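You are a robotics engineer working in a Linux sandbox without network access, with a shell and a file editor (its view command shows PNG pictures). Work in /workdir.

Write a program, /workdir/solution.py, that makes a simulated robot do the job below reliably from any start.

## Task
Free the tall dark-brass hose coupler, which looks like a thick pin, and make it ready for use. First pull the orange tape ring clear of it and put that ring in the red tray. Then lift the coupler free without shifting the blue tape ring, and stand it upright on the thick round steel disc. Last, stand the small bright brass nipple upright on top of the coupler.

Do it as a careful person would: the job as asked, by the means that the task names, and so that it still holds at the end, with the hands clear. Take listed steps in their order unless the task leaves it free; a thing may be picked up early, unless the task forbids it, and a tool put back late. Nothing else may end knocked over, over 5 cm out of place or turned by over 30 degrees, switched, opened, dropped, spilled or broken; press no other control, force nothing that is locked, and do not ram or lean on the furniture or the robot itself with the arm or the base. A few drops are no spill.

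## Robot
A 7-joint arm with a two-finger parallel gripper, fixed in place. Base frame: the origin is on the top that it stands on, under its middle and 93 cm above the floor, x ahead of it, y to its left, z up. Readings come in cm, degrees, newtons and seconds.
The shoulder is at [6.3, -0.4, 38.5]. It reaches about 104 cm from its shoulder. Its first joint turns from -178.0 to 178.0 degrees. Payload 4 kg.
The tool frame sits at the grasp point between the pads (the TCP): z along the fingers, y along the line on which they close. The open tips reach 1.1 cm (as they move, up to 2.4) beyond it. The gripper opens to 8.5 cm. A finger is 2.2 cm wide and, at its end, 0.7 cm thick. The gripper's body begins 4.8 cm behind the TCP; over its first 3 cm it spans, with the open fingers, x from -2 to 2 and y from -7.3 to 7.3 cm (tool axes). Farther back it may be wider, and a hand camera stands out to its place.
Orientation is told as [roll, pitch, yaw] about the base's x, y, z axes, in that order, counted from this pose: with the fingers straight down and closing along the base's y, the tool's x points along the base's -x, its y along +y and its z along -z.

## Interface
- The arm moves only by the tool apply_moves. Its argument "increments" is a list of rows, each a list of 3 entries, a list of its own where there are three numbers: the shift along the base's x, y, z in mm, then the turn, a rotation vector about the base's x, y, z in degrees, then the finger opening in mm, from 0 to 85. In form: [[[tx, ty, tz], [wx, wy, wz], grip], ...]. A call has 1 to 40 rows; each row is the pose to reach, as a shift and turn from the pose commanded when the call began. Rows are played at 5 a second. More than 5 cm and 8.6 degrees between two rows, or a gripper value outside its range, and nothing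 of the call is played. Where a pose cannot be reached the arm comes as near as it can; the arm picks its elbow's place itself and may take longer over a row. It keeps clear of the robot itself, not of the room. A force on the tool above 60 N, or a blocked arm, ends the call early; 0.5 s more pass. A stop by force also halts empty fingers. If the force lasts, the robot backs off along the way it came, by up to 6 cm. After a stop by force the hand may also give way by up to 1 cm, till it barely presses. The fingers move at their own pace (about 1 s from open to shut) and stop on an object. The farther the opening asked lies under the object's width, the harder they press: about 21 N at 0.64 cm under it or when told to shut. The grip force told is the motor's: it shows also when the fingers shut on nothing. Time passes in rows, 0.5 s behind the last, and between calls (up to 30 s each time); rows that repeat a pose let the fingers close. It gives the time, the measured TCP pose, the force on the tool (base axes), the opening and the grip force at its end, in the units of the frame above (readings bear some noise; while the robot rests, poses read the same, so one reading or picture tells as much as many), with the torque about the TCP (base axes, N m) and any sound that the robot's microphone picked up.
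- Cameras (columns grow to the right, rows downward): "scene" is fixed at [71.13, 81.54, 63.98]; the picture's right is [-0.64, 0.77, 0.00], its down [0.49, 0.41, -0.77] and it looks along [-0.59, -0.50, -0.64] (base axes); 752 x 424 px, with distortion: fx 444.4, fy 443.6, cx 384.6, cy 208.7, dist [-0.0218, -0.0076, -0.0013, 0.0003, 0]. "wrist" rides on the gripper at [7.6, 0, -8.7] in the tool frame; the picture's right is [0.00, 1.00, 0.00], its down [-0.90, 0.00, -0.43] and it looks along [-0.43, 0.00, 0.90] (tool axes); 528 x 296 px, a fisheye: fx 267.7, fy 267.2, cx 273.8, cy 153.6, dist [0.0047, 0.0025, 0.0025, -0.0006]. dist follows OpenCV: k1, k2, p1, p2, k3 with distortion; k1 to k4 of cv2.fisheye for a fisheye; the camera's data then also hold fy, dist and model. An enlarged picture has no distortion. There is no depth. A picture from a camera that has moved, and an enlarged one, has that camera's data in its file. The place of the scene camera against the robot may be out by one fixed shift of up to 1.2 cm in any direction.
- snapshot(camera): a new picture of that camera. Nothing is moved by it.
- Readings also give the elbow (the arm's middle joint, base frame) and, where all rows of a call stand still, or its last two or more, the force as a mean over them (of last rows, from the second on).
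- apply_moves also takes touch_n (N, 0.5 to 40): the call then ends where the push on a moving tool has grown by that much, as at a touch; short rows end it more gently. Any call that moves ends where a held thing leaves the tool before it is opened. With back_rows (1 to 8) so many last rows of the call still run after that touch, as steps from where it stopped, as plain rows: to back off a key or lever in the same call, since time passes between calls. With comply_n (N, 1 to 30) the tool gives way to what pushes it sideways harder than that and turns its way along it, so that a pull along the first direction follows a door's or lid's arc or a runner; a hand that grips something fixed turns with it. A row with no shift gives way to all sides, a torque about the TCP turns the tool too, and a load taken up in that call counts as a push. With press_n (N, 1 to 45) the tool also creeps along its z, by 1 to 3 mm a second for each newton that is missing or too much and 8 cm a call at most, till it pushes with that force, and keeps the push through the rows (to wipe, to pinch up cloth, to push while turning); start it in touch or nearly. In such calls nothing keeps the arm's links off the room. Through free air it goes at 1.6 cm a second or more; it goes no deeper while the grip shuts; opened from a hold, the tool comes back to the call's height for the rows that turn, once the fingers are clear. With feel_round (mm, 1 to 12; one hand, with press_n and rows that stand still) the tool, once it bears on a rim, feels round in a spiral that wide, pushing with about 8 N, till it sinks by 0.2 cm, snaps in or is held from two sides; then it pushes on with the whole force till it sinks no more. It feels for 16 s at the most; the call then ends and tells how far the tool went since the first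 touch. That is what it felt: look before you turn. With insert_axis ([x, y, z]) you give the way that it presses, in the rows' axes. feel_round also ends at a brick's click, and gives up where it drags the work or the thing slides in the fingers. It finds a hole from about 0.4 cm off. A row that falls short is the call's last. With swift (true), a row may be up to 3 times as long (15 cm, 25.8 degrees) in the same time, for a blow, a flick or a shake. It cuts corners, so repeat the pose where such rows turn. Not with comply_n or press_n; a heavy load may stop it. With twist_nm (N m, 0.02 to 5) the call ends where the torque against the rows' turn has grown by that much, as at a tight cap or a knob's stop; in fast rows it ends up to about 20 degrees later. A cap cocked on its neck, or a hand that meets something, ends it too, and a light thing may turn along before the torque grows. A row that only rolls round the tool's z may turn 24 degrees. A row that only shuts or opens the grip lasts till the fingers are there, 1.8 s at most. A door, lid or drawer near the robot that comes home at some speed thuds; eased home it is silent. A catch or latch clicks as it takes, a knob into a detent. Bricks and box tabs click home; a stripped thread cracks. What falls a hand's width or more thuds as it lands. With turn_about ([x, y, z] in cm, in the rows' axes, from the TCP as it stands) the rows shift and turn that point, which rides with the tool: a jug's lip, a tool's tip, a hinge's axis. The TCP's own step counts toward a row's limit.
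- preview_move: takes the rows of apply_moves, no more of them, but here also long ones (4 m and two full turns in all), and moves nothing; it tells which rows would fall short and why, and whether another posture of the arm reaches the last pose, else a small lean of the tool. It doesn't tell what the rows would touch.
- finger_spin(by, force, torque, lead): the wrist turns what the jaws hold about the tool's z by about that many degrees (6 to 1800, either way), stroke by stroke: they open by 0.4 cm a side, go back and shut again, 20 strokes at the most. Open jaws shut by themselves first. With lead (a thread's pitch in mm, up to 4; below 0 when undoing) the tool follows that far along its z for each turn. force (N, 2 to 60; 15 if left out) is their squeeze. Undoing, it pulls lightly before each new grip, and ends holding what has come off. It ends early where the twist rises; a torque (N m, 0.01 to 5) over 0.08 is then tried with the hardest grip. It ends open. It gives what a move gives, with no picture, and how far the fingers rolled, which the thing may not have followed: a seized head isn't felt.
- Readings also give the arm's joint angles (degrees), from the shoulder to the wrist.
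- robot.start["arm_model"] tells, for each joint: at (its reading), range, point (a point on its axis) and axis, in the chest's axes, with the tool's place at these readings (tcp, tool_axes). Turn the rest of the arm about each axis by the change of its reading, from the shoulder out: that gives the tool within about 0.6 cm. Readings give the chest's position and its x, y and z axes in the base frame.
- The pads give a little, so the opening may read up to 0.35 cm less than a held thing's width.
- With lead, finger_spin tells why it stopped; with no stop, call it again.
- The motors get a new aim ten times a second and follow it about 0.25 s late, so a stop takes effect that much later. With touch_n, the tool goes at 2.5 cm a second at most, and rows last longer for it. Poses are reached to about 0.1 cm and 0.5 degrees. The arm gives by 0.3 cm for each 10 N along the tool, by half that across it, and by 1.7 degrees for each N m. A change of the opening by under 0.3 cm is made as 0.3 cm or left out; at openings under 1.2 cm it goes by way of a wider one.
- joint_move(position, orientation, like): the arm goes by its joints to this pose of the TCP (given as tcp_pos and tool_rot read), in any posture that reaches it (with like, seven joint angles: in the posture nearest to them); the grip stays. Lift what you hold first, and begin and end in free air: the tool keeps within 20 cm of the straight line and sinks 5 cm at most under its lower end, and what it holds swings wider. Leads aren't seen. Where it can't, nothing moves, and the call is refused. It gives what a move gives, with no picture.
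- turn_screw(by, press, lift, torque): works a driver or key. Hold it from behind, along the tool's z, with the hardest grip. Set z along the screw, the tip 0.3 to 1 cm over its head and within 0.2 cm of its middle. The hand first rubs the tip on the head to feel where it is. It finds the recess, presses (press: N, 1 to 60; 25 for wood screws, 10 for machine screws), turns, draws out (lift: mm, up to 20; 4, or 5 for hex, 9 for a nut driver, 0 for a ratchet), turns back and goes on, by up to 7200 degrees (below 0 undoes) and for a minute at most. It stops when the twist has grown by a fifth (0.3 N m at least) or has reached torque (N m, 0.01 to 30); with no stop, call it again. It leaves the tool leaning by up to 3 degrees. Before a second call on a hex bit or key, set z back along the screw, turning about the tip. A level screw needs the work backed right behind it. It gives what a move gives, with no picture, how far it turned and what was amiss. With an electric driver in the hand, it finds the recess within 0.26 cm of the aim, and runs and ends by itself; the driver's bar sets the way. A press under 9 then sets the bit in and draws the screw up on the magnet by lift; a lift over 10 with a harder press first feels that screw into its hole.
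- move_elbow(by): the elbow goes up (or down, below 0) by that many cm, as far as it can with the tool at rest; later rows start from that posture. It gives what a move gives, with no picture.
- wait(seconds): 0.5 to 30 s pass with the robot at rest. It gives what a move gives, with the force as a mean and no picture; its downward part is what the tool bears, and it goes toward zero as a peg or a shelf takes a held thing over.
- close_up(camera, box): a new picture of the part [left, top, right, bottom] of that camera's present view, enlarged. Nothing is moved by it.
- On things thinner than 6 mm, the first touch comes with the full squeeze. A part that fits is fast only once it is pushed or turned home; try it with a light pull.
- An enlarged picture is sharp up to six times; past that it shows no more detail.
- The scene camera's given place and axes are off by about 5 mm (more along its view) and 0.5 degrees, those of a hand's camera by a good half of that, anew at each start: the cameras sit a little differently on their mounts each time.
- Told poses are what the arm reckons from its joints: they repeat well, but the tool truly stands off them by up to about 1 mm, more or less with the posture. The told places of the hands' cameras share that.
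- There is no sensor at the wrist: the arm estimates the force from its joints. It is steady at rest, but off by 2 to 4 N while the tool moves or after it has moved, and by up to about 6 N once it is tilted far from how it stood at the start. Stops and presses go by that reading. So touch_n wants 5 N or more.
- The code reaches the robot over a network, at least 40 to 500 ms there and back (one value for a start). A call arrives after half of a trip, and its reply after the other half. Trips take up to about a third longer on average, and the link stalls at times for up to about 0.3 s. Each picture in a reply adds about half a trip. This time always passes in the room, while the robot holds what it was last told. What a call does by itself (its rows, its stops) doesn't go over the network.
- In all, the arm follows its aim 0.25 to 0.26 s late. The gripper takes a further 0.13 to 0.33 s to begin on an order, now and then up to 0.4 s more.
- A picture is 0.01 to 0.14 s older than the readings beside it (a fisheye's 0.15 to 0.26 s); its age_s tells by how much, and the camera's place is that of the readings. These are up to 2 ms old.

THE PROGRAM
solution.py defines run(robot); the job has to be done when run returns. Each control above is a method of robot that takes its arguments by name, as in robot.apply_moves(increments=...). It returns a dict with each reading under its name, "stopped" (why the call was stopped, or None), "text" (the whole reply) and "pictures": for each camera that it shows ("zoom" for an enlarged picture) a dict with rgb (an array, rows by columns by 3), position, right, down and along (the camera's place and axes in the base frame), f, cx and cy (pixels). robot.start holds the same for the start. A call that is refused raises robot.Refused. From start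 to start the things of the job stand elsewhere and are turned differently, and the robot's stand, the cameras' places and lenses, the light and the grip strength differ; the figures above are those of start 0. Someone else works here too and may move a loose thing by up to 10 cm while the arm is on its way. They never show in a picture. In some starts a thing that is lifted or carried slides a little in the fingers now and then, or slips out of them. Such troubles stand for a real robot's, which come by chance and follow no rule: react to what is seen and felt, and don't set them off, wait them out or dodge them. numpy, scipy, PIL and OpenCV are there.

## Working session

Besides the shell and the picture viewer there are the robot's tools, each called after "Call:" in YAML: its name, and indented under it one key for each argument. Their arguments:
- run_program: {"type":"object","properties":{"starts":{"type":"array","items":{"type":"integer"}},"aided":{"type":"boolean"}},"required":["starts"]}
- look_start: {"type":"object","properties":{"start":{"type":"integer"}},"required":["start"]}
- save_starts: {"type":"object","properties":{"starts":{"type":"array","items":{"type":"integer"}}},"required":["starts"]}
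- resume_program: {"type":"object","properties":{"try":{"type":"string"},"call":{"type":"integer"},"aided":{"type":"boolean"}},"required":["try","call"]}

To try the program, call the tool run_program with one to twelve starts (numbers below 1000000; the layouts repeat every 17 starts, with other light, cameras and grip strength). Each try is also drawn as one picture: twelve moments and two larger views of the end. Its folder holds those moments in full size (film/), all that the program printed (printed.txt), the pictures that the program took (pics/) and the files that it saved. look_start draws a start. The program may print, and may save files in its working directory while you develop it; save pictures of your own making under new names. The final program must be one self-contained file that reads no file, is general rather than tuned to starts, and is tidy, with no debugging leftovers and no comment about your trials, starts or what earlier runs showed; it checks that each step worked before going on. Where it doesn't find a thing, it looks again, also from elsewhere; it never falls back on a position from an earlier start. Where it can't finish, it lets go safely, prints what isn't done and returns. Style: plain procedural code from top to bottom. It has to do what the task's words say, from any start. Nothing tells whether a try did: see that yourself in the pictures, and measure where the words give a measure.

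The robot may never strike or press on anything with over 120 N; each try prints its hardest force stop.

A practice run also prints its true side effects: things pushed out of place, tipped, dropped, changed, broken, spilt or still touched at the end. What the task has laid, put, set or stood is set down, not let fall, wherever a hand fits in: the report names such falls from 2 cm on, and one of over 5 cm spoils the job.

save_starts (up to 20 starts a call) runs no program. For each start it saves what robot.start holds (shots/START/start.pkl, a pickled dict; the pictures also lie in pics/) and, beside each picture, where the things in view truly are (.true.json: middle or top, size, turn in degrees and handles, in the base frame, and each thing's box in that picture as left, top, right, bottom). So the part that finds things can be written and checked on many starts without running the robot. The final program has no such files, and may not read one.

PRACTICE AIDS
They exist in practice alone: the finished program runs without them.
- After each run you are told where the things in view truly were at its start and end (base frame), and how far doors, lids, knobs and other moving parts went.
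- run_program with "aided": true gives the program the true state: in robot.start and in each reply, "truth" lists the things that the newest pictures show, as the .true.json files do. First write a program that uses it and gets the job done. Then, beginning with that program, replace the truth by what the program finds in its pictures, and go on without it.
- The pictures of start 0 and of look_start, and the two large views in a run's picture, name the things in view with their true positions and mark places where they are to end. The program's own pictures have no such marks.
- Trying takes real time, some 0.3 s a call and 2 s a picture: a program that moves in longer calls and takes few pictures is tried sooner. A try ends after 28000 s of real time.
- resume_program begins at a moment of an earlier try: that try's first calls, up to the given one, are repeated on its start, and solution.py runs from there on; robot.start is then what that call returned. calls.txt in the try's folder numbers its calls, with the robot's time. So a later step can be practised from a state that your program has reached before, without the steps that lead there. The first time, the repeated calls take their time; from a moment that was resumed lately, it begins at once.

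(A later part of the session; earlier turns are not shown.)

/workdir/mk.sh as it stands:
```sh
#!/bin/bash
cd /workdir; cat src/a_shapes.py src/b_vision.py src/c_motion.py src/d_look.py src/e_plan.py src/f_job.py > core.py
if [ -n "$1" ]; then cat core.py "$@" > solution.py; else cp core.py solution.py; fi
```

```bash
cd /workdir && cat src/b_vision.py src/d_look.py
```

```text
# ---------------------------------------------------------------- fitting shapes to pictures

def project(pic, points):
    """Pixel (column, row) of points in the base frame."""
    c = (points - pic["position"]) @ np.column_stack([pic["right"], pic["down"], pic["along"]])
    x, y = c[..., 0] / np.maximum(c[..., 2], 0.01), c[..., 1] / np.maximum(c[..., 2], 0.01)
    if pic.get("model") == "fisheye":
        r = np.hypot(x, y) + 1e-9
        a = np.arctan(r)
        scale = a * np.polyval([*pic["dist"][::-1], 1], a * a) / r
        x, y = x * scale, y * scale
    elif pic.get("model") == "radial":
        k1, k2, p1, p2, k3 = pic["dist"]
        r2 = np.minimum(x * x + y * y, 1.5)
        scale = np.polyval([k3, k2, k1, 1], r2)
        x, y = (x * scale + 2 * p1 * x * y + p2 * (r2 + 2 * x * x),
                y * scale + 2 * p2 * x * y + p1 * (r2 + 2 * y * y))
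    return np.stack([pic["cx"] + pic["f"] * x, pic["cy"] + pic.get("fy", pic["f"]) * y], axis=-1)


def in_view(pic, pixels):
    return np.all((pixels > 2) & (pixels < np.array(pic["rgb"].shape[1::-1]) - 3), axis=-1)


def read(image, pixels):
    """Values of an image at the pixels, 0 outside of it."""
    padded = np.clip(np.rint(pixels), -1, image.shape[1::-1]).astype(int)
    inside = np.all((padded >= 0) & (padded < image.shape[1::-1]), axis=-1)
    return image[padded[..., 1] * inside, padded[..., 0] * inside] * inside


def pixels_per_cm(pic, point):
    return pic["f"] / np.linalg.norm(point - pic["position"])


def colour_mask(pic, name):
    if name not in pic["cache"]:
        smooth = cv2.GaussianBlur(pic["rgb"].astype(np.float32) / 255, (0, 0), 0.7)
        hue, sat, val = cv2.split(cv2.cvtColor(smooth, cv2.COLOR_RGB2HSV))
        mat = (hue > 170) & (hue < 220) & (sat > 0.08) & (sat < 0.55) & (val > 0.45)
        glint = (hue > 45) & (hue < 90) & (sat > 0.18)
        pic["cache"].update({
            "ring": (hue > 8) & (hue < 33) & ((sat > 0.5) & (val > 0.7) | (sat > 0.68) & (val > 0.25)),
            "blue ring": (hue > 212) & (hue < 250) & (sat > 0.5) & (val > 0.2),
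            "tray": ((hue > 338) | (hue < 12)) & (sat > 0.5) & (val > 0.1),
            "disc": (sat < 0.36) & (val > 0.2) & ((hue > 205) | (sat < 0.12)),
            "coupler": (hue > 22) & (hue < 100) & (sat > 0.36) | glint | (val < 0.33),
            "nipple": (hue > 26) & (hue < 66) & (sat > 0.4) | glint,
            "pads": (val < 0.55) & (sat < 0.4) | (val < 0.15),
            "mat": mat,
            "bare": mat | (hue > 10) & (hue < 50) & (sat < 0.62) & (val > 0.4) | (sat < 0.12) & (val > 0.8)})
    return pic["cache"][name]


def gradients(pic):
    """Products of the colour gradients: xx, yy, xy."""
    if "gradients" not in pic["cache"]:
        smooth = cv2.GaussianBlur(np.sqrt(pic["rgb"].astype(np.float32) + 8), (0, 0), 0.9)
        gx, gy = cv2.Sobel(smooth, -1, 1, 0) / 8, cv2.Sobel(smooth, -1, 0, 1) / 8
        pic["cache"]["gradients"] = np.dstack([(gx * gx).sum(2), (gy * gy).sum(2), (gx * gy).sum(2)])
    return pic["cache"]["gradients"]


def edge_field(pic, blur):
    """Per pixel, the doubled direction of the edge nearby as a complex number, of length 1 at a clear edge."""
    blur = round(max(blur, 0.7), 1)
    if blur not in pic["cache"]:
        products = gradients(pic)
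        unit = products / (products[..., 0] + products[..., 1] + 0.05)[..., None]
        xx, yy, xy = cv2.split(cv2.GaussianBlur(unit, (0, 0), blur))
        pic["cache"][blur] = (xx - yy + 2j * xy) / (xx + yy + 0.5 / (1 + blur)) * (1 + 0.5 / (1 + blur))
    return pic["cache"][blur]


def visible(pic, shape, pose, others):
    """The edge points, their tangents and the face points of a shape that the camera can see."""
    extent = max(np.hypot(*core) + profile[0][1] + profile[-1][0] / 4 for _, profile, _, core, _ in shape)
    faces, edges = mesh(shape, extent / 8)[1], mesh(shape, extent / 12)[2]
    eye = to_own(pose, pic["position"])
    first, second = (np.sum((eye - edges[:, 0]) * edges[:, i], axis=1) > 0 for i in (2, 3))
    sharp = np.sum(edges[:, 2] * edges[:, 3], axis=1) < 0.85
    edges = edges[(first != second) | first & sharp]
    faces = faces[np.sum((eye - faces[:, 0]) * faces[:, 1], axis=1) > 0.3 * np.linalg.norm(eye)]
    points = np.vstack([edges[:, 0] + 0.015 * (edges[:, 2] + edges[:, 3]), faces[:, 0] + 0.03 * faces[:, 1]])
    rays = (eye - points) / np.linalg.norm(eye - points, axis=1)[:, None]
    steps = np.geomspace(0.12, np.clip(np.linalg.norm(eye - points, axis=1).min() - 3, 1, 14), 24)
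    path = points[:, None] + rays[:, None] * steps[:, None]
    seen = distance(shape, path).min(axis=1) > -0.005
    for other, place in others:
        seen &= np.all(distance(other, to_own(place, to_base(pose, path))) > 0.03 * (1 + steps), axis=1)
    edges, faces = edges[seen[:len(edges)]], faces[seen[len(edges):]]
    return to_base(pose, edges[:, 0]), edges[:, 1] @ pose[1].T, to_base(pose, faces[:, 0]), seen.mean()


def edge_normals(pic, points, tangents):
    """Unit normals of the edges in the picture, and how long each bit of edge appears there."""
    along = project(pic, points + 0.01 * tangents) - project(pic, points)
    length = np.linalg.norm(along, axis=1) + 1e-9
    return along[:, ::-1] * (1, -1) / length[:, None], length / length.max()


def match(pic, name, shape, pose, others, blur, shifts=np.zeros((1, 3))):
    """How well the colour and the edges on all sides bear out the pose, from 0 to 1, for each of the shifts."""
    points, tangents, faces, share = visible(pic, shape, pose, others)
    if len(points) < 20 or len(faces) < 5:
        return np.zeros(len(shifts))
    (normals, length), pixels = edge_normals(pic, points, tangents), project(pic, points)
    outward = normals @ (1, -1j) * np.where(np.sum(normals * (pixels - pixels.mean(axis=0)), axis=1) < 0, -1, 1)
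    sides = length[:, None] * (np.maximum((outward[:, None] * np.exp(np.arange(6) * np.pi / 3 * 1j)).real, 0) ** 4 + 0.01)
    pixels = project(pic, points + shifts[:, None])
    support = (read(edge_field(pic, blur * pixels_per_cm(pic, pose[0])), pixels) * outward ** 2).real
    support = np.sort(support @ sides / np.maximum(in_view(pic, pixels) @ sides, 0.6 * sides.sum(axis=0)))
    pixels = project(pic, faces + shifts[:, None])
    colour = read(colour_mask(pic, name), pixels).sum(axis=1) / (in_view(pic, pixels).sum(axis=1) + 1)
    return support @ (0.3, 0.3, 0.1, 0.1, 0.1, 0.1) * np.minimum(colour / 0.5, 1) * min(share / 0.15, 1)


def refine(pic, name, shape, pose, others, spread, span):
    """Draws the shape's edges onto those in the picture. spread: how far shift and turn may be out, per axis."""
    pivot = UP * shape[-1][1][-1][0] / 2
    change = np.zeros(6)
    scale = pixels_per_cm(pic, pose[0])
    for reach in np.maximum(np.geomspace(span, 0.05, 4) * scale, 1.5):
        points, tangents = visible(pic, shape, pose, others)[:2]
        if len(points) < 20:
            break
        points, tangents = to_own(pose, points), tangents @ pose[1]
        offsets = np.linspace(-reach, reach, 2 * int(max(reach, 10)) + 1)
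        for _ in range(3):
            at, centre = to_base(pose, points), to_base(pose, pivot)
            pixels, (normals, length) = project(pic, at), edge_normals(pic, at, tangents @ pose[1].T)
            probes = (pixels[:, None] + offsets[:, None] * normals[:, None]).astype(np.float32)
            xx, yy, xy = cv2.split(cv2.remap(gradients(pic), probes, None, cv2.INTER_LINEAR))
            nx, ny = normals[:, :1], normals[:, 1:]
            across = np.sqrt(np.maximum(nx * nx * xx + ny * ny * yy + 2 * nx * ny * xy, 0))
            peak = (across > np.roll(across, 1, 1)) & (across >= np.roll(across, -1, 1)) & (across ** 2 > 0.8 * (xx + yy))
            peak[:, [0, -1]] = False
            merit = peak * across ** 2 / (across ** 2 + 0.1) * np.exp(-(offsets / reach) ** 2)
            miss, weight = offsets[merit.argmax(axis=1)], merit.max(axis=1) * length * in_view(pic, pixels)
            motions = [np.broadcast_to(e, at.shape) for e in np.eye(3)]
            motions += [np.cross(np.radians(e), at - centre) for e in np.eye(3)]
            slopes = np.column_stack([np.sum((project(pic, at + 0.01 * m) - pixels) * normals, axis=1) * 100
                                      for m in motions])
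            prior = np.diag((0.6 * reach / np.asarray(spread)) ** 2)
            step = np.zeros(6)
            for _ in range(3):
                trust = weight / (1 + ((miss - slopes @ step) / (0.4 * reach)) ** 2)
                step = np.linalg.solve(slopes.T * trust @ slopes + prior, slopes.T * trust @ miss - prior @ change)
            change += step
            axes = turn(step[3:]) @ pose[1]
            pose = centre + step[:3] - axes @ pivot, axes
    return pose, match(pic, name, shape, pose, others, 0.02)[0]


# ---------------------------------------------------------------- finding things

def camera_now(job, camera):
    """The camera's data for the pose that the hand has now."""
    view = dict(job["robot"].start["pictures"][camera])
    if camera == "wrist":
        rotation = job["tool"][1] @ job["first tool"][1].T
        view.update({key: rotation @ view[key] for key in ("right", "down", "along")})
        view["position"] = to_base(job["tool"], to_own(job["first tool"], view["position"]))
    return view


def picture(job, camera, centre=None, reach=None):
    """A new picture: the whole view, or enlarged round a point. None where that point is out of view."""
    if centre is None:
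        pic = job["robot"].snapshot(camera=camera)["pictures"][camera]
    else:
        view = camera_now(job, camera)
        pixel, half = project(view, centre), max(reach * pixels_per_cm(view, centre), 32)
        if not in_view(view, pixel):
            return None
        box = np.clip([pixel - half, pixel + half], 0, view["rgb"].shape[1::-1]).astype(int)
        pic = job["robot"].close_up(camera=camera, box=box.ravel().tolist())["pictures"]["zoom"]
    error = job["tool"][1] @ job["camera error"] if camera == "wrist" else 0
    return dict(pic, position=pic["position"] - error, cache={})


def calibrate(job):
    """Tells from the open pads how far the hand camera sits from its given place."""
    set_grip(job, 8.5)
    position, axes = job["tool"]
    pic, shape, shifts = picture(job, "wrist", position, 5.8), pads(job["width"]), grid(1.0, 0.1, axes.T)
    best = shifts[match(pic, "pads", shape, job["tool"], [], 0.05, shifts).argmax()]
    pose, quality = refine(pic, "pads", shape, (position + best, axes), [], [0.5] * 3 + [0.01] * 3, 0.1)
    if quality > SURE:
        job["camera error"] = job["camera error"] + to_own(job["tool"], pose[0])
    return quality > SURE


def occluders(job, name):
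    others = [(SHAPES[other], pose) for other, pose in job["things"].items() if other != name]
    return others + [(hand_shape(job["width"]), job["tool"])]


def quality_of(found):
    return found[1]


def best_fit(pic, name, poses, others, blur, shifts):
    scores = np.array([match(pic, name, SHAPES[name], pose, others, blur, shifts) for pose in poses])
    i, j = np.unravel_index(scores.argmax(), scores.shape)
    return (poses[i][0] + shifts[j], poses[i][1]), scores[i, j]


def fit_step(name):
    return 0.07 + 0.02 * size(name)


def fit(pic, name, pose, others, margin, rise, free):
    """Fits the thing within the margin of the pose. It may be out by rise in height, and where free, in tilt."""
    step = fit_step(name)
    spins = [turned(name, pose, pose[1][:, 2] * spin) for spin in SPINS[name][0]]
    pose = best_fit(pic, name, spins, others, 0.8 * step, grid(margin, step))[0]
    for angle in (8, 8, 4) if free else ():
        poses = [turned(name, pose, vector) for vector in grid(angle, angle, np.eye(3))]
        pose = best_fit(pic, name, poses, others, 0.8 * step, grid(3 * step, step, np.eye(3)))[0]
    slant = 6.0 if free else 0.01
    return refine(pic, name, SHAPES[name], pose, others, [0.5, 0.5, rise, slant, slant, 6.0], 2.5 * step)


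def measure(job, camera, name, pose, margin, fallen=False):
    """The thing's pose near the one given, from an enlarged picture, and the quality of that fit.
    A fallen thing is tried in all the ways it can lie there."""
    pic = picture(job, camera, middle(name, pose), size(name) + margin + 0.3)
    if pic is None:
        return pose, 0.0
    others, rise, best = occluders(job, name), 0.3 if camera == "wrist" else 0.01, (pose, 0.0)
    if fallen:
        spot, step = np.array([*middle(name, pose)[:2], corners(name, pose)[:, 2].min()]), 1.5 * fit_step(name)
        for slant in FALLS[name]:
            rough = best_fit(pic, name, toppled(name, slant, spot), others, 0.8 * step, grid(margin + 1, step))[0]
            best = max(best, fit(pic, name, rough, others, 0.5, rise, True), key=quality_of)
    else:
        if tilt(pose) < 8:
            best = fit(pic, name, (pose[0], turn(UP * bearing(pose[1][:, 0]))), others, margin, rise, False)
        if name in FALLS and best[1] < 0.6:
            tilted = fit(pic, name, pose, others, margin, rise, True)
            best = tilted if tilted[1] > best[1] + 0.12 else best
    pose, quality = best
    if name == "ring" and pose[1][:, 2] @ ((job["shoulder"] - pose[0]) * (0.2, 0.2, 1)) < 0:
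        pose = turned(name, pose, 180 * pose[1][:, 0])
    return (pose[0] - UP * min(corners(name, pose)[:, 2].min(), 0), pose[1]), quality


def blobs(pic, name, spots, count, covers):
    """The spots where the picture has most of the thing's colour, with least of it round about.
    What the covers (parts with their poses) hide in the picture doesn't count."""
    mask = colour_mask(pic, name).astype(np.uint8)
    for piece, pose in covers:
        outline = to_base(pose, mesh((piece,), 10.0)[0])
        if np.min((outline - pic["position"]) @ pic["along"]) > 1:
            cv2.fillConvexPoly(mask, cv2.convexHull(project(pic, outline).astype(np.int32)), 0)
    spots = spots[in_view(pic, project(pic, spots))]
    total, pixels = cv2.integral(mask), project(pic, spots)
    half = 0.8 * size(name) * pic["f"] / np.linalg.norm(spots - pic["position"], axis=1)[:, None]
    sums = []
    for extent in (half, 2 * half):
        (x0, y0), (x1, y1) = (np.clip(pixels + sign * extent, 0, mask.shape[::-1]).astype(int).T for sign in (-1, 1))
        sums.append((total[y1, x1] - total[y0, x1] - total[y1, x0] + total[y0, x0]) / (2 * half[:, 0]) ** 2)
    merit, chosen = sums[0] / (1 + 2 * (sums[1] - sums[0])), []
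    while len(chosen) < count and len(merit) and merit.max() > 0.07:
        chosen.append((spots[merit.argmax()], merit.max()))
        merit[np.linalg.norm(spots - chosen[-1][0], axis=1) < 1.2 * size(name)] = 0
    return chosen


def areas(job, name, fallen):
    """Where the thing may rest, as (support, middle, reach): on the bench, and on other things."""
    known = job["things"]
    feet = [known[name][0]] if name in known else [pose[0] for pose in known.values()]
    centre, reach = (np.mean(feet, axis=0), 35 if name in known else 55) if feet else (job["shoulder"], 110)
    if name != "ring" or "blue ring" in known:
        yield None, np.array([*centre[:2], MAT / 2]), reach
    if name == "ring" and not fallen:
        yield None, np.array([*centre[:2], MAT + height("blue ring")]), reach
    for other in SUPPORTS[name]:
        if other in known and tilt(known[other]) < 10 and not (fallen and other == "coupler"):
            yield other, known[other][0] + UP * height(other), radius(other) + 2


def guesses(job, pic, name, fallen):
    """Likely poses of the thing in a whole picture, the best first: upright, or fallen over."""
    known, step, lift = job["things"], size(name) / 9, UP * (radius(name) if fallen else height(name) / 2)
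    others, found = occluders(job, name)[:-1], []
    for support, origin, reach in areas(job, name, fallen):
        covers = [(piece, job["tool"]) for piece in hand_shape(job["width"])[2:]]
        if name == "nipple" and "coupler" in known and support != "coupler":
            covers += [(piece, known["coupler"]) for piece in SHAPES["coupler"]]
        count = 2 if support else 5 if fallen else 40
        for spot, merit in blobs(pic, name, origin + lift + grid(reach, 3 * step), count, covers):
            if fallen:
                poses = [pose for slant in FALLS[name] if slant < 180 for pose in toppled(name, slant, spot - lift)]
            else:
                poses = [(spot - lift, turn(UP * spin)) for spin in SPINS[name][1]]
            pose, score = best_fit(pic, name, poses, others, 0.8 * step, grid(0.8 * size(name), step))
            if score > 0.14:
                found.append((pose, score + merit / 2))
    return [pose for pose, _ in sorted(found, key=quality_of, reverse=True)[:3]]


def accept(job, name, pose, quality):
    if quality > SURE:
        job["things"][name] = pose
    return quality > SURE


def fits(job, camera, name):
    """Fits of the thing, one by one: at its last known place, then at the likely places in a new picture."""
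    if camera == "wrist" and name in job["things"]:
        yield measure(job, camera, name, job["things"][name], 2.5)
    pic = picture(job, camera)
    for fallen in (False, True) if name in FALLS else (False,):
        for pose in guesses(job, pic, name, fallen):
            yield measure(job, camera, name, pose, 1.0, fallen)


def search(job, camera, name):
    """Searches the camera's present view for the thing."""
    best = None, 0.0
    for found in fits(job, camera, name):
        best = max(best, found, key=quality_of)
        if best[1] > (CLEAR if camera == "wrist" else SURE):
            break
    return accept(job, name, *best)


def track(job, name, margin):
    """Measures the thing with the hand camera near its last known place."""
    return accept(job, name, *measure(job, "wrist", name, job["things"][name], margin))


def look_at(job, point, swing=0, leans=(25, 35, 45, 10, 55)):
    """Aims the hand camera at the point, with the first lean that is in reach, and keeps its picture."""
    heading = bearing(point - job["shoulder"]) + swing
    for lean in leans:
        setback = 6 + 30 * np.tan(np.radians(lean - 25))
        stance = np.array([*(point - setback * direction(heading))[:2], LOOK, heading, lean])
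        if reachable(job, stance) and np.linalg.norm((stance[:3] - job["shoulder"])[:2]) > 30:
            if not travel(job, stance):
                return False
            rest(job)
            job["views"].append(picture(job, "wrist"))
            return True
    return False


def spot_from_above(job, name, point, swing=0):
    return look_at(job, point, swing) and search(job, "wrist", name)


def find(job, name):
    """Finds the thing with the hand camera: where it was, where the scene camera shows it, or round about."""
    known = job["things"]
    last = known.get(name)
    for swing in (0, 50, -50):
        if last and spot_from_above(job, name, last[0], swing):
            return True
        known.pop(name, None)
        if search(job, "scene", name) and spot_from_above(job, name, known[name][0], swing):
            return True
        known.pop(name, None)
        if last:
            known[name] = last
    view = camera_now(job, "scene")
    aim = view["position"] - view["along"] * view["position"][2] / view["along"][2]
    outward = bearing(np.mean([pose[0] for pose in known.values()] or [aim], axis=0) - job["shoulder"])
    return any(spot_from_above(job, name, job["shoulder"] + reach * direction(outward + swing))
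               for swing in (0, -22, 22) for reach in (52, 74))
```

```bash
cd /workdir && ./mk.sh && cat harness.py drop.py pl.py lg.sh ed.py
```

```text
# ================================================================ development harness
import pickle as _pk, time as _tm, traceback as _tb
_N={'ring':'orange insul','blue ring':'blue insul','tray':'red sorting','disc':'flange','coupler':'hose coupler','nipple':'nipple'}
_H=dict(t=0,truth={},rec=[],pic=None,job=None,n=0,log=open('log.txt','w'))
def _log(*a):
    print(f"[{_H['n']:3d} {_H['t']:6.1f}]",*a,file=_H['log'],flush=True)
def _r(v,n=2): return np.round(np.asarray(v,float),n).tolist()
class _Robot:
    def __init__(s,r): s.r=r; s.start=r.start; s.Refused=r.Refused; s._see(r.start)
    def _see(s,o):
        _H['t']=o.get('t',_H['t'])
        if o.get('pictures'):
            _H['truth']={n:t for t in o.get('truth',[]) for n,k in _N.items() if k in t['name']}
    def __getattr__(s,k):
        def f(**kw):
            o=getattr(s.r,k)(**kw);_H['n']+=1;s._see(o)
            if k=='preview_move' and 'short by' in o['text']: _log('   preview',o['text'][:200])
            if k=='apply_moves':
                if o['stopped'] or 'out of reach' in o['text'] or 'sound' in o['text'] or 'hear' in o['text']:
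                    _log('   STOP',o['stopped'],o['tcp_pos'],o['grip_width'],o['ft_force'],[l for l in o['text'].split('\n') if 'reach' in l or 'sound' in l or 'hear' in l])
                _H['last']=o
            return o
        return f
def _err(name,pose):
    t=_H['truth'].get(name)
    if not t: return ''
    return f"err {_r(middle(name,pose)-t['centre'])} true {t['centre']} tilt {t['tilt']}"
def _keep(kind,job,name,guess,pose,q,**kw):
    pic=_H['pic']
    if pic is None: return
    p={k:v for k,v in pic.items() if k not in('cache','rgb')};p['png']=cv2.imencode('.png',pic['rgb'])[1]
    _H['rec'].append(dict(kind=kind,n=_H['n'],name=name,guess=guess,pose=pose,q=q,pic=p,things=dict(job['things']),tool=job['tool'],width=job['width'],truth=dict(_H['truth']),held=job['held'],**kw))
_picture=picture
def picture(job,camera,centre=None,reach=None):
    _H['pic']=_picture(job,camera,centre,reach)
    if centre is None: _log('snapshot',camera);_keep('view',job,None,None,None,0,camera=camera,shoulder=job['shoulder'])
    return _H['pic']
_measure=measure
def measure(job,camera,name,pose,margin,fallen=False):
    t0=_tm.process_time();p,q=_measure(job,camera,name,pose,margin,fallen)
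    _log('measure',camera,name,f'q={q:.2f}','OK ' if q>SURE else 'NO ',_r(p[0]),f'tilt {tilt(p):.0f}',_err(name,p),f'({_tm.process_time()-t0:.1f}s)')
    _keep('measure',job,name,pose,p,q,margin=margin,camera=camera,fallen=fallen);return p,q
_accept=accept
def accept(job,name,pose,q):
    if job['held'] and job['held'][0]==name:
        _log('in hand',name,f'q={q:.2f}','shift',_r((middle(name,pose)-middle(name,job['things'][name]))@job['tool'][1]),f'tilt {tilt(pose):.1f}',_err(name,pose))
        _keep('hold',job,name,job['things'][name],pose,q)
    return _accept(job,name,pose,q)
def _wrap(fn,show):
    f=globals()[fn]
    def g(job,*a,**k):
        t0=_tm.process_time();_H['job']=job;r=f(job,*a,**k);_log(fn,show(job,a,r),f'({_tm.process_time()-t0:.1f}s)');return r
    globals()[fn]=g
_wrap('calibrate',lambda j,a,r:(r,_r(j['camera error'])))
_wrap('travel',lambda j,a,r:(bool(r),_r(j['stance'],1),'j',_r(_H['last']['joint angles'],0)))
_wrap('set_grip',lambda j,a,r:(a[0],j['width'],_H['last']['finger_force'],_r(j['stance'],2)))
_wrap('plan_pick',lambda j,a,r:(a[0],len(a[1]),round(a[2]),r and {k:_r(v,1) for k,v in r.items() if k in('stance','depth','aside','width','lean')}))
_wrap('pick',lambda j,a,r:(a[0],r))
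_wrap('lower',lambda j,a,r:(bool(r),'dz',_r(j['stance'][2]-a[0][2])))
_wrap('place',lambda j,a,r:(a[1],r))
_wrap('put_aside',lambda j,a,r:'')
_wrap('straighten',lambda j,a,r:_r(j['joints'],0))
_wrap('find',lambda j,a,r:(a[0],r))
_wrap('transfer',lambda j,a,r:(a,r,'done',sorted(j['done']),'='*30))
_run=run
def run(robot):
    try: _run(_Robot(robot))
    except Exception: _log(_tb.format_exc());print(_tb.format_exc()[-600:])
    _pk.dump(_H['rec'],open('rec.pkl','wb'))


# ================================================================ development: drop things on purpose
_D={}
_place2=place
def place(job,grasp,goal):
    if not _D:
        _D['rng']=np.random.default_rng(int(job['robot'].start['pictures']['scene']['rgb'].sum()))
        _D['todo']=list(_DROP)
    name=job['held'][0];rng=_D['rng']
    if name in _D['todo'] and tilt(job['things'][name])<10:
        _D['todo'].remove(name)
        a,b=job['things'][name][0],job['things'][goal][0]
        for k in range(200):
            f=rng.uniform(*{'ring':(0.25,0.9),'coupler':(0.1,0.7),'nipple':(0.0,0.7)}[name])
            st=job['stance'].copy();st[:2]+=(f*(b-a))[:2]+(rng.normal(0,1.5,2) if name!='ring' else 0)
            if name!='ring': st[4]+=rng.uniform(25,42)
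            st[3]+=rng.uniform(-60,60)
            st[2]=safe_height(job,st)+0.2
            if reachable(job,st) and reachable(job,(st+job['stance'])/2): break
        if travel(job,st):
            _log('DROP',name,_r(st));set_grip(job,grasp['opening']+1 if name!='ring' else 8.5)
            rest(job)
        return False
    return _place2(job,grasp,goal)
_DROP=['nipple']
from rv import *
import time
from multiprocessing import Pool
K.arm_can_do=lambda j,s:True
def state(run,n):
    R=recs(run);V=[r for r in R if r['kind']=='view' and r['camera']=='wrist' and r['n']<=n]
    r=[r for r in R if r['n']<=n][-1]
    return dict(things=dict(r['things']),tool=r['tool'],width=r['width'],shoulder=V[0]['shoulder'],views=[pic_of(v) for v in V],stance=np.array([0,0,0,70,0.]),held=None)
def desc(g): return 'None' if g is None else f"w{g['width']} d{g['depth']} a{g['aside']} h{g['stance'][3]:.0f} L{g['stance'][4]:.0f}->{g['lean']:.0f}"
def plan(job,name,goal):
    t0=time.time();g=K.plan_pick(job,name,[K.goal_spot(job,goal)],0);k='direct'
    if not g:
        sp=K.free_spots(job,name);g=K.plan_pick(job,name,sp,0);k='stand '
        if not g:
            g=K.plan_pick(job,name,sp,min(K.tilt(job['things'][name]),100));k='lay   '
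            if g:
                st=K.plan_place(job,name,g,g['lean'],sp,g['stance'][3])[1];T=K.tool_pose(st)
                job['things'][name]=K.resting(name,K.turn(K.UP*K.bearing(T[1]@g['in hand'][1][:,2]))@K.turn([0,105 if name=='nipple' else 90,0]),K.to_base(T,K.middle(name,g['in hand']))*(1,1,0)+.3*K.UP)
                return f"{k} {desc(g)} to {st[:2].round()} then {desc(K.plan_pick(job,name,[K.goal_spot(job,goal)],0))} {time.time()-t0:.0f}s"
    return f"{k} {desc(g)} {time.time()-t0:.0f}s"
def one(a):
    xy,yaw,sl=a;job=dict(J,things=dict(J['things']))
    job['things']['nipple']=K.resting('nipple',K.turn(K.UP*yaw)@K.turn([0,sl,0]),np.array([*xy,0.0]))
    return f"{xy} r{np.linalg.norm(xy-J['shoulder'][:2]):.0f} yaw{yaw} t{sl}: "+plan(job,'nipple','coupler')
if __name__=='__main__':
    J=state('011_start10',132)
    A=[(xy,yaw,105) for xy in ((38,60),(43,67),(43,77),(49,76)) for yaw in (0,60,105,150,200,240,285,330)]+[((43,77),0,180),((49,76),0,180),((43,77),30,90)]
    print('\n'.join(Pool(2).map(one,A)))
#!/bin/bash
for r in "$@"; do echo "#### $r"; grep -v "travel (True\|straighten\|snapshot\|set_grip\|changed by as much\|^\[ *[0-9] \|find (.*True" /workdir/runs/$r/log.txt | sed 's/measure //; s/ ([0-9.]*s)$//; s/true \[/T[/; s/, /,/g; s/=\{10,\}/==/' | cut -c1-${W:-150}; done
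def sub(f,a,b):
    s=open(f).read()
    assert s.count(a)==1,(f,a,s.count(a))
    open(f,'w').write(s.replace(a,b))
def between(f,a,b,new):
    s=open(f).read();i=s.index(a);j=s.index(b,i) if b else len(s)
    open(f,'w').write(s[:i]+new+s[j:])
A,B,C,D,E,F=['/workdir/src/'+x for x in 'a_shapes.py b_vision.py c_motion.py d_look.py e_plan.py f_job.py'.split()]
```

Call:
run_program:
  starts: [102,103,104,105,106,107]

```text
start 102: the program ran to its end; ended at 185 s after 121 calls; force stops 0; side effects: none; picture: runs/012_start102/film.png
truly, at the start (base frame, cm): nineteen millimetre orange insulating tape middle [16.2, 51.6, 4.2], turned -45.0 degrees; red sorting tray middle [-0.7, 51.6, 2.1], turned -45.0 degrees; hose coupler middle [16.2, 51.6, 3.8], turned -45.0 degrees; steel flange middle [27.9, 64.7, 1.7], turned -45.0 degrees; hose nipple middle [35.0, 69.1, 1.5], turned -99.0 degrees; thirty millimetre blue insulating tape middle [16.2, 51.6, 1.8], turned -45.0 degrees; repair mat middle [12.7, 60.1, 0.2], turned -43.0 degrees; battery pack middle [-11.7, 29.3, 4.6], turned 45.0 degrees; strap buckle middle [18.5, 64.1, 1.0], turned -35.0 degrees; battery holder middle [-11.7, 29.3, 1.0], turned 45.0 degrees
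truly, at the end (base frame, cm): nineteen millimetre orange insulating tape middle [-0.7, 51.6, 1.7], turned -46.0 degrees; red sorting tray middle [-0.7, 51.6, 2.1], turned -45.0 degrees; hose coupler middle [28.0, 64.7, 6.6], turned -53.0 degrees; steel flange middle [27.9, 64.7, 1.7], turned -45.0 degrees; hose nipple middle [28.0, 64.7, 11.6], turned -94.0 degrees; thirty millimetre blue insulating tape middle [16.2, 51.6, 1.8], turned -45.0 degrees; battery pack middle [-11.7, 29.3, 4.6], turned 45.0 degrees; battery holder middle [-11.7, 29.3, 1.0], turned 45.0 degrees; repair mat middle [12.7, 60.1, 0.2], turned -43.0 degrees; strap buckle middle [18.5, 64.1, 1.0], turned -35.0 degrees; black cable middle [-0.4, 76.2, 0.5]; battery charger middle [-32.5, 39.6, 3.0], turned 45.0 degrees; first bench drawer middle [7.4, 52.7, -14.0], slid to 0.0 (shut 0.0, open 39.7); moisture meter switch middle [-22.4, 17.2, 3.2], turned to -0.0 degrees (shut 0.0, open 50.0); moisture meter middle [-25.2, 19.5, 1.2], turned 135.0 degrees
truly, parts that move: first bench drawer slides from 0 (shut) to 397 (open) mm: 0 at the start, 0 to 0 on the way, 0 at the end; second bench drawer slides from 0 (shut) to 397 (open) mm: 0 at the start, 0 to 0 on the way, 0 at the end; moisture meter switch turns from 0 (shut) to 50 (open) degrees: -0 at the start, -0 to -0 on the way, -0 at the end; third bench drawer slides from 0 (shut) to 397 (open) mm: 0 at the start, 0 to 0 on the way, 0 at the end

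start 103: the program ran to its end; ended at 169 s after 121 calls; force stops 0; side effects: none; picture: runs/012_start103/film.png
truly, at the start (base frame, cm): nineteen millimetre orange insulating tape middle [23.3, 58.7, 4.2], turned -45.0 degrees; red sorting tray middle [6.4, 58.7, 2.1], turned -45.0 degrees; hose coupler middle [23.3, 58.7, 3.8], turned -45.0 degrees; steel flange middle [35.0, 71.8, 1.7], turned -45.0 degrees; hose nipple middle [43.1, 77.1, 1.5], turned -63.0 degrees; thirty millimetre blue insulating tape middle [23.3, 58.7, 1.8], turned -45.0 degrees; spot lamp switch middle [-27.1, 61.1, 37.8], turned to 50.0 degrees (shut 0.0, open 50.0); battery pack middle [-4.6, 36.4, 4.6], turned 45.0 degrees; battery holder middle [-4.6, 36.4, 1.0], turned 45.0 degrees; battery charger middle [-25.5, 46.7, 3.0], turned 45.0 degrees; moisture meter switch middle [-15.3, 24.3, 3.2], turned to -0.0 degrees (shut 0.0, open 50.0); moisture meter middle [-18.1, 26.6, 1.2], turned 135.0 degrees; battery charger plug middle [-41.4, 51.3, 13.0], turned 45.0 degrees; scale tare button middle [-34.1, 28.4, 3.9], slid to -0.0 (shut 0.0, open 0.3); battery charger cord middle [-36.8, 51.5, 2.6]
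truly, at the end (base frame, cm): nineteen millimetre orange insulating tape middle [6.3, 58.7, 1.7], turned -38.0 degrees; red sorting tray middle [6.4, 58.7, 2.1], turned -45.0 degrees; hose coupler middle [35.0, 71.8, 6.6], turned -51.0 degrees; steel flange middle [35.0, 71.8, 1.7], turned -45.0 degrees; hose nipple middle [35.0, 71.9, 11.6], turned -60.0 degrees; thirty millimetre blue insulating tape middle [23.3, 58.7, 1.8], turned -45.0 degrees; battery pack middle [-4.6, 36.4, 4.6], turned 45.0 degrees; battery holder middle [-4.6, 36.4, 1.0], turned 45.0 degrees; repair mat middle [19.8, 67.2, 0.2], turned -43.0 degrees; spot lamp switch middle [-27.1, 61.1, 37.8], turned to 50.0 degrees (shut 0.0, open 50.0); moisture meter switch middle [-15.3, 24.3, 3.2], turned to -0.0 degrees (shut 0.0, open 50.0); battery charger middle [-25.5, 46.7, 3.0], turned 45.0 degrees; strap buckle middle [25.6, 71.2, 1.0], turned -35.0 degrees; moisture meter middle [-18.1, 26.6, 1.2], turned 135.0 degrees; first bench drawer middle [14.5, 59.8, -14.0], slid to 0.0 (shut 0.0, open 39.7); black cable middle [6.7, 83.3, 0.5]
truly, parts that move: spot lamp switch turns from 0 (shut) to 50 (open) degrees: 50 at the start, 50 to 50 on the way, 50 at the end; moisture meter switch turns from 0 (shut) to 50 (open) degrees: -0 at the start, -0 to -0 on the way, -0 at the end; scale tare button slides from 0 (shut) to 3 (open) mm: -0 at the start, -0 to -0 on the way, -0 at the end; first bench drawer slides from 0 (shut) to 397 (open) mm: 0 at the start, 0 to 0 on the way, 0 at the end; second bench drawer slides from 0 (shut) to 397 (open) mm: 0 at the start, 0 to 0 on the way, 0 at the end

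start 104: the program ran to its end; ended at 212 s after 116 calls; force stops 0; side effects: none; picture: runs/012_start104/film.png
truly, at the start (base frame, cm): nineteen millimetre orange insulating tape middle [23.3, 58.7, 4.2], turned -45.0 degrees; red sorting tray middle [6.3, 58.7, 2.1], turned -45.0 degrees; hose coupler middle [23.3, 58.7, 3.8], turned -45.0 degrees; steel flange middle [35.0, 71.8, 1.7], turned -45.0 degrees; hose nipple middle [46.3, 78.6, 1.5], turned -51.0 degrees; thirty millimetre blue insulating tape middle [23.3, 58.7, 1.8], turned -45.0 degrees; battery pack middle [-4.6, 36.4, 4.6], turned 45.0 degrees; battery holder middle [-4.6, 36.4, 1.0], turned 45.0 degrees; spot lamp switch middle [-27.2, 61.1, 37.8], turned to 50.0 degrees (shut 0.0, open 50.0); moisture meter switch middle [-15.3, 24.3, 3.2], turned to -0.0 degrees (shut 0.0, open 50.0); battery charger middle [-25.5, 46.7, 3.0], turned 45.0 degrees; moisture meter middle [-18.1, 26.6, 1.2], turned 135.0 degrees; repair mat middle [19.8, 67.2, 0.2], turned -43.0 degrees; strap buckle middle [25.6, 71.2, 1.0], turned -35.0 degrees
truly, at the end (base frame, cm): nineteen millimetre orange insulating tape middle [6.4, 58.7, 1.7], turned -38.0 degrees; red sorting tray middle [6.3, 58.7, 2.1], turned -45.0 degrees; hose coupler middle [35.0, 71.9, 6.6], turned -51.0 degrees; steel flange middle [35.0, 71.8, 1.7], turned -45.0 degrees; hose nipple middle [35.1, 72.0, 11.6], turned -46.0 degrees; thirty millimetre blue insulating tape middle [23.3, 58.7, 1.8], turned -45.0 degrees; battery pack middle [-4.6, 36.4, 4.6], turned 45.0 degrees; battery holder middle [-4.6, 36.4, 1.0], turned 45.0 degrees; repair mat middle [19.8, 67.2, 0.2], turned -43.0 degrees; spot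 lamp switch middle [-27.2, 61.1, 37.8], turned to 50.0 degrees (shut 0.0, open 50.0); moisture meter switch middle [-15.3, 24.3, 3.2], turned to -0.0 degrees (shut 0.0, open 50.0); strap buckle middle [25.6, 71.2, 1.0], turned -35.0 degrees; battery charger middle [-25.5, 46.7, 3.0], turned 45.0 degrees; moisture meter middle [-18.1, 26.6, 1.2], turned 135.0 degrees; first bench drawer middle [14.4, 59.8, -14.0], slid to 0.0 (shut 0.0, open 39.7); black cable middle [6.7, 83.3, 0.5]
truly, parts that move: spot lamp switch turns from 0 (shut) to 50 (open) degrees: 50 at the start, 50 to 50 on the way, 50 at the end; moisture meter switch turns from 0 (shut) to 50 (open) degrees: -0 at the start, -0 to -0 on the way, -0 at the end; first bench drawer slides from 0 (shut) to 397 (open) mm: 0 at the start, 0 to 0 on the way, 0 at the end; second bench drawer slides from 0 (shut) to 397 (open) mm: 0 at the start, 0 to 0 on the way, 0 at the end

start 105: the program ran to its end; ended at 175 s after 116 calls; force stops 0; side effects: none; picture: runs/012_start105/film.png
truly, at the start (base frame, cm): nineteen millimetre orange insulating tape middle [19.8, 55.2, 4.2], turned -45.0 degrees; red sorting tray middle [2.8, 55.2, 2.1], turned -45.0 degrees; hose coupler middle [19.8, 55.2, 3.8], turned -45.0 degrees; steel flange middle [31.4, 68.2, 1.7], turned -45.0 degrees; hose nipple middle [46.7, 77.0, 1.5], turned 118.0 degrees; thirty millimetre blue insulating tape middle [19.8, 55.2, 1.8], turned -45.0 degrees; repair mat middle [16.2, 63.6, 0.2], turned -43.0 degrees; strap buckle middle [22.0, 67.6, 1.0], turned -35.0 degrees; battery pack middle [-8.1, 32.9, 4.6], turned 45.0 degrees
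truly, at the end (base frame, cm): nineteen millimetre orange insulating tape middle [2.9, 55.2, 1.7], turned -47.0 degrees; red sorting tray middle [2.8, 55.2, 2.1], turned -45.0 degrees; hose coupler middle [31.4, 68.4, 6.6], turned -52.0 degrees; steel flange middle [31.4, 68.2, 1.7], turned -45.0 degrees; hose nipple middle [31.4, 68.5, 11.6], turned 124.0 degrees; thirty millimetre blue insulating tape middle [19.8, 55.2, 1.8], turned -45.0 degrees; battery pack middle [-8.1, 32.9, 4.6], turned 45.0 degrees; battery holder middle [-8.1, 32.9, 1.0], turned 45.0 degrees; repair mat middle [16.2, 63.6, 0.2], turned -43.0 degrees; strap buckle middle [22.0, 67.6, 1.0], turned -35.0 degrees; black cable middle [3.2, 79.8, 0.5]; battery charger middle [-29.0, 43.1, 3.0], turned 45.0 degrees; blue screwdriver middle [7.5, 46.9, -14.0], turned 143.0 degrees; first bench drawer middle [10.9, 56.3, -14.0], slid to 0.0 (shut 0.0, open 39.7); moisture meter middle [-21.7, 23.1, 1.2], turned 135.0 degrees
truly, parts that move: first bench drawer slides from 0 (shut) to 397 (open) mm: 0 at the start, 0 to 0 on the way, 0 at the end; second bench drawer slides from 0 (shut) to 397 (open) mm: 0 at the start, 0 to 0 on the way, 0 at the end; moisture meter switch turns from 0 (shut) to 50 (open) degrees: -0 at the start, -0 to -0 on the way, -0 at the end; third bench drawer slides from 0 (shut) to 397 (open) mm: 0 at the start, 0 to 0 on the way, 0 at the end

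start 106: the program ran to its end; ended at 208 s after 135 calls; force stops 0; side effects: none; picture: runs/012_start106/film.png
truly, at the start (base frame, cm): nineteen millimetre orange insulating tape middle [19.8, 55.2, 4.2], turned -45.0 degrees; red sorting tray middle [2.8, 55.2, 2.1], turned -45.0 degrees; hose coupler middle [19.8, 55.2, 3.8], turned -45.0 degrees; steel flange middle [31.4, 68.2, 1.7], turned -45.0 degrees; hose nipple middle [36.7, 62.5, 1.5], turned 94.0 degrees; thirty millimetre blue insulating tape middle [19.8, 55.2, 1.8], turned -45.0 degrees
truly, at the end (base frame, cm): nineteen millimetre orange insulating tape middle [2.8, 55.1, 1.7], turned -38.0 degrees; red sorting tray middle [2.8, 55.2, 2.1], turned -45.0 degrees; hose coupler middle [31.4, 68.3, 6.6], turned -51.0 degrees; steel flange middle [31.4, 68.3, 1.7], turned -45.0 degrees; hose nipple middle [31.4, 68.3, 11.6], turned 94.0 degrees; thirty millimetre blue insulating tape middle [19.8, 55.2, 1.8], turned -45.0 degrees; battery pack middle [-8.1, 32.9, 4.6], turned 45.0 degrees; battery holder middle [-8.1, 32.9, 1.0], turned 45.0 degrees; repair mat middle [16.2, 63.6, 0.2], turned -43.0 degrees; strap buckle middle [22.0, 67.6, 1.0], turned -35.0 degrees; spot lamp switch middle [-30.7, 57.5, 37.8], turned to 50.0 degrees (shut 0.0, open 50.0); black cable middle [3.2, 79.8, 0.5]; battery charger middle [-29.0, 43.1, 3.0], turned 45.0 degrees; first bench drawer middle [10.9, 56.3, -14.0], slid to 0.0 (shut 0.0, open 39.7); moisture meter middle [-21.7, 23.1, 1.2], turned 135.0 degrees
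truly, parts that move: first bench drawer slides from 0 (shut) to 397 (open) mm: 0 at the start, 0 to 0 on the way, 0 at the end; second bench drawer slides from 0 (shut) to 397 (open) mm: 0 at the start, 0 to 0 on the way, 0 at the end; moisture meter switch turns from 0 (shut) to 50 (open) degrees: -0 at the start, -0 to -0 on the way, -0 at the end; spot lamp switch turns from 0 (shut) to 50 (open) degrees: 50 at the start, 50 to 50 on the way, 50 at the end; third bench drawer slides from 0 (shut) to 397 (open) mm: 0 at the start, 0 to 0 on the way, 0 at the end

start 107: the program ran to its end; ended at 225 s after 175 calls; force stops 0; side effects: none; picture: runs/012_start107/film.png
truly, at the start (base frame, cm): nineteen millimetre orange insulating tape middle [19.8, 55.2, 4.2], turned -45.0 degrees; red sorting tray middle [2.8, 55.2, 2.1], turned -45.0 degrees; hose coupler middle [19.8, 55.2, 3.8], turned -45.0 degrees; steel flange middle [31.5, 68.2, 1.7], turned -45.0 degrees; hose nipple middle [39.2, 64.8, 1.5], turned -17.0 degrees; thirty millimetre blue insulating tape middle [19.8, 55.2, 1.8], turned -45.0 degrees; battery pack middle [-8.1, 32.9, 4.6], turned 45.0 degrees; battery holder middle [-8.1, 32.9, 1.0], turned 45.0 degrees; repair mat middle [16.3, 63.6, 0.2], turned -43.0 degrees; strap buckle middle [22.1, 67.6, 1.0], turned -35.0 degrees; battery charger middle [-29.0, 43.1, 3.0], turned 45.0 degrees; black cable middle [3.2, 79.8, 0.5]; moisture meter switch middle [-18.8, 20.8, 3.2], turned to -0.0 degrees (shut 0.0, open 50.0); first bench drawer middle [10.9, 56.3, -14.0], slid to 0.0 (shut 0.0, open 39.7)
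truly, at the end (base frame, cm): nineteen millimetre orange insulating tape middle [2.9, 55.1, 1.7], turned -37.0 degrees; red sorting tray middle [2.8, 55.2, 2.1], turned -45.0 degrees; hose coupler middle [31.5, 68.3, 6.6], turned -51.0 degrees; steel flange middle [31.5, 68.2, 1.7], turned -45.0 degrees; hose nipple middle [31.4, 68.2, 11.6], turned -10.0 degrees; thirty millimetre blue insulating tape middle [19.8, 55.2, 1.8], turned -45.0 degrees; battery pack middle [-8.1, 32.9, 4.6], turned 45.0 degrees; battery holder middle [-8.1, 32.9, 1.0], turned 45.0 degrees; repair mat middle [16.3, 63.6, 0.2], turned -43.0 degrees; strap buckle middle [22.1, 67.6, 1.0], turned -35.0 degrees; black cable middle [3.2, 79.8, 0.5]; battery charger middle [-29.0, 43.1, 3.0], turned 45.0 degrees; first bench drawer middle [10.9, 56.3, -14.0], slid to 0.0 (shut 0.0, open 39.7); moisture meter middle [-21.7, 23.1, 1.2], turned 135.0 degrees
truly, parts that move: moisture meter switch turns from 0 (shut) to 50 (open) degrees: -0 at the start, -0 to -0 on the way, -0 at the end; first bench drawer slides from 0 (shut) to 397 (open) mm: 0 at the start, 0 to 0 on the way, 0 at the end; second bench drawer slides from 0 (shut) to 397 (open) mm: 0 at the start, 0 to 0 on the way, 0 at the end; third bench drawer slides from 0 (shut) to 397 (open) mm: 0 at the start, 0 to 0 on the way, 0 at the end
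```

View /workdir/runs/012_start107/film.png

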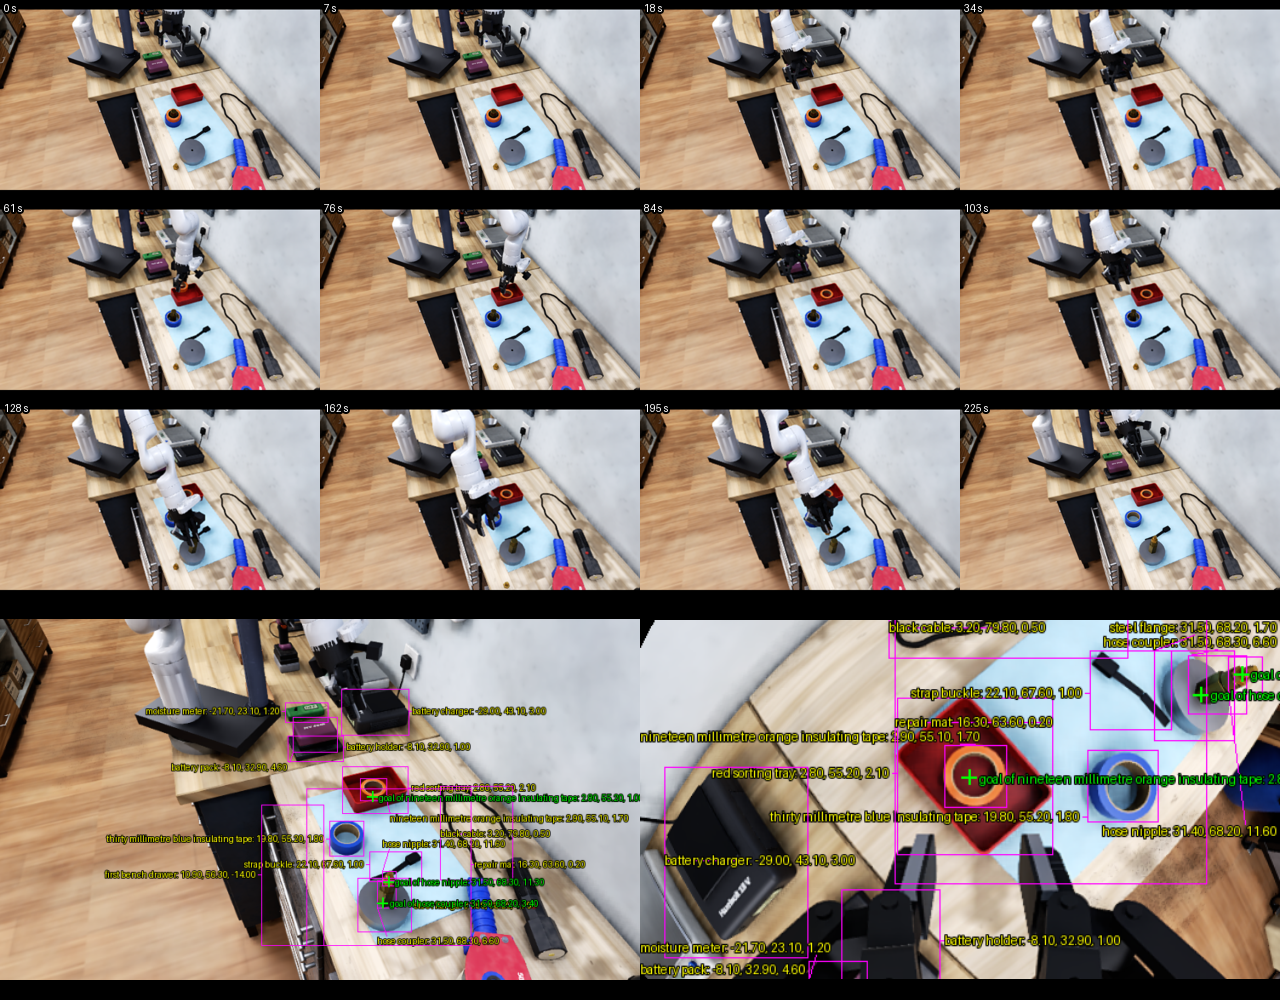

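```bash
cd /workdir && cp solution.py good_012.py && cat runs/012_start107/printed.txt | head; cat runs/012_start107/calls.txt | cut -c1-110 | sed -n '1,180p' | grep -v close_up | awk 'NR%1==0' | head -130 | cut -c1-80 | column -c 240
```

```text
bash: column: command not found
```

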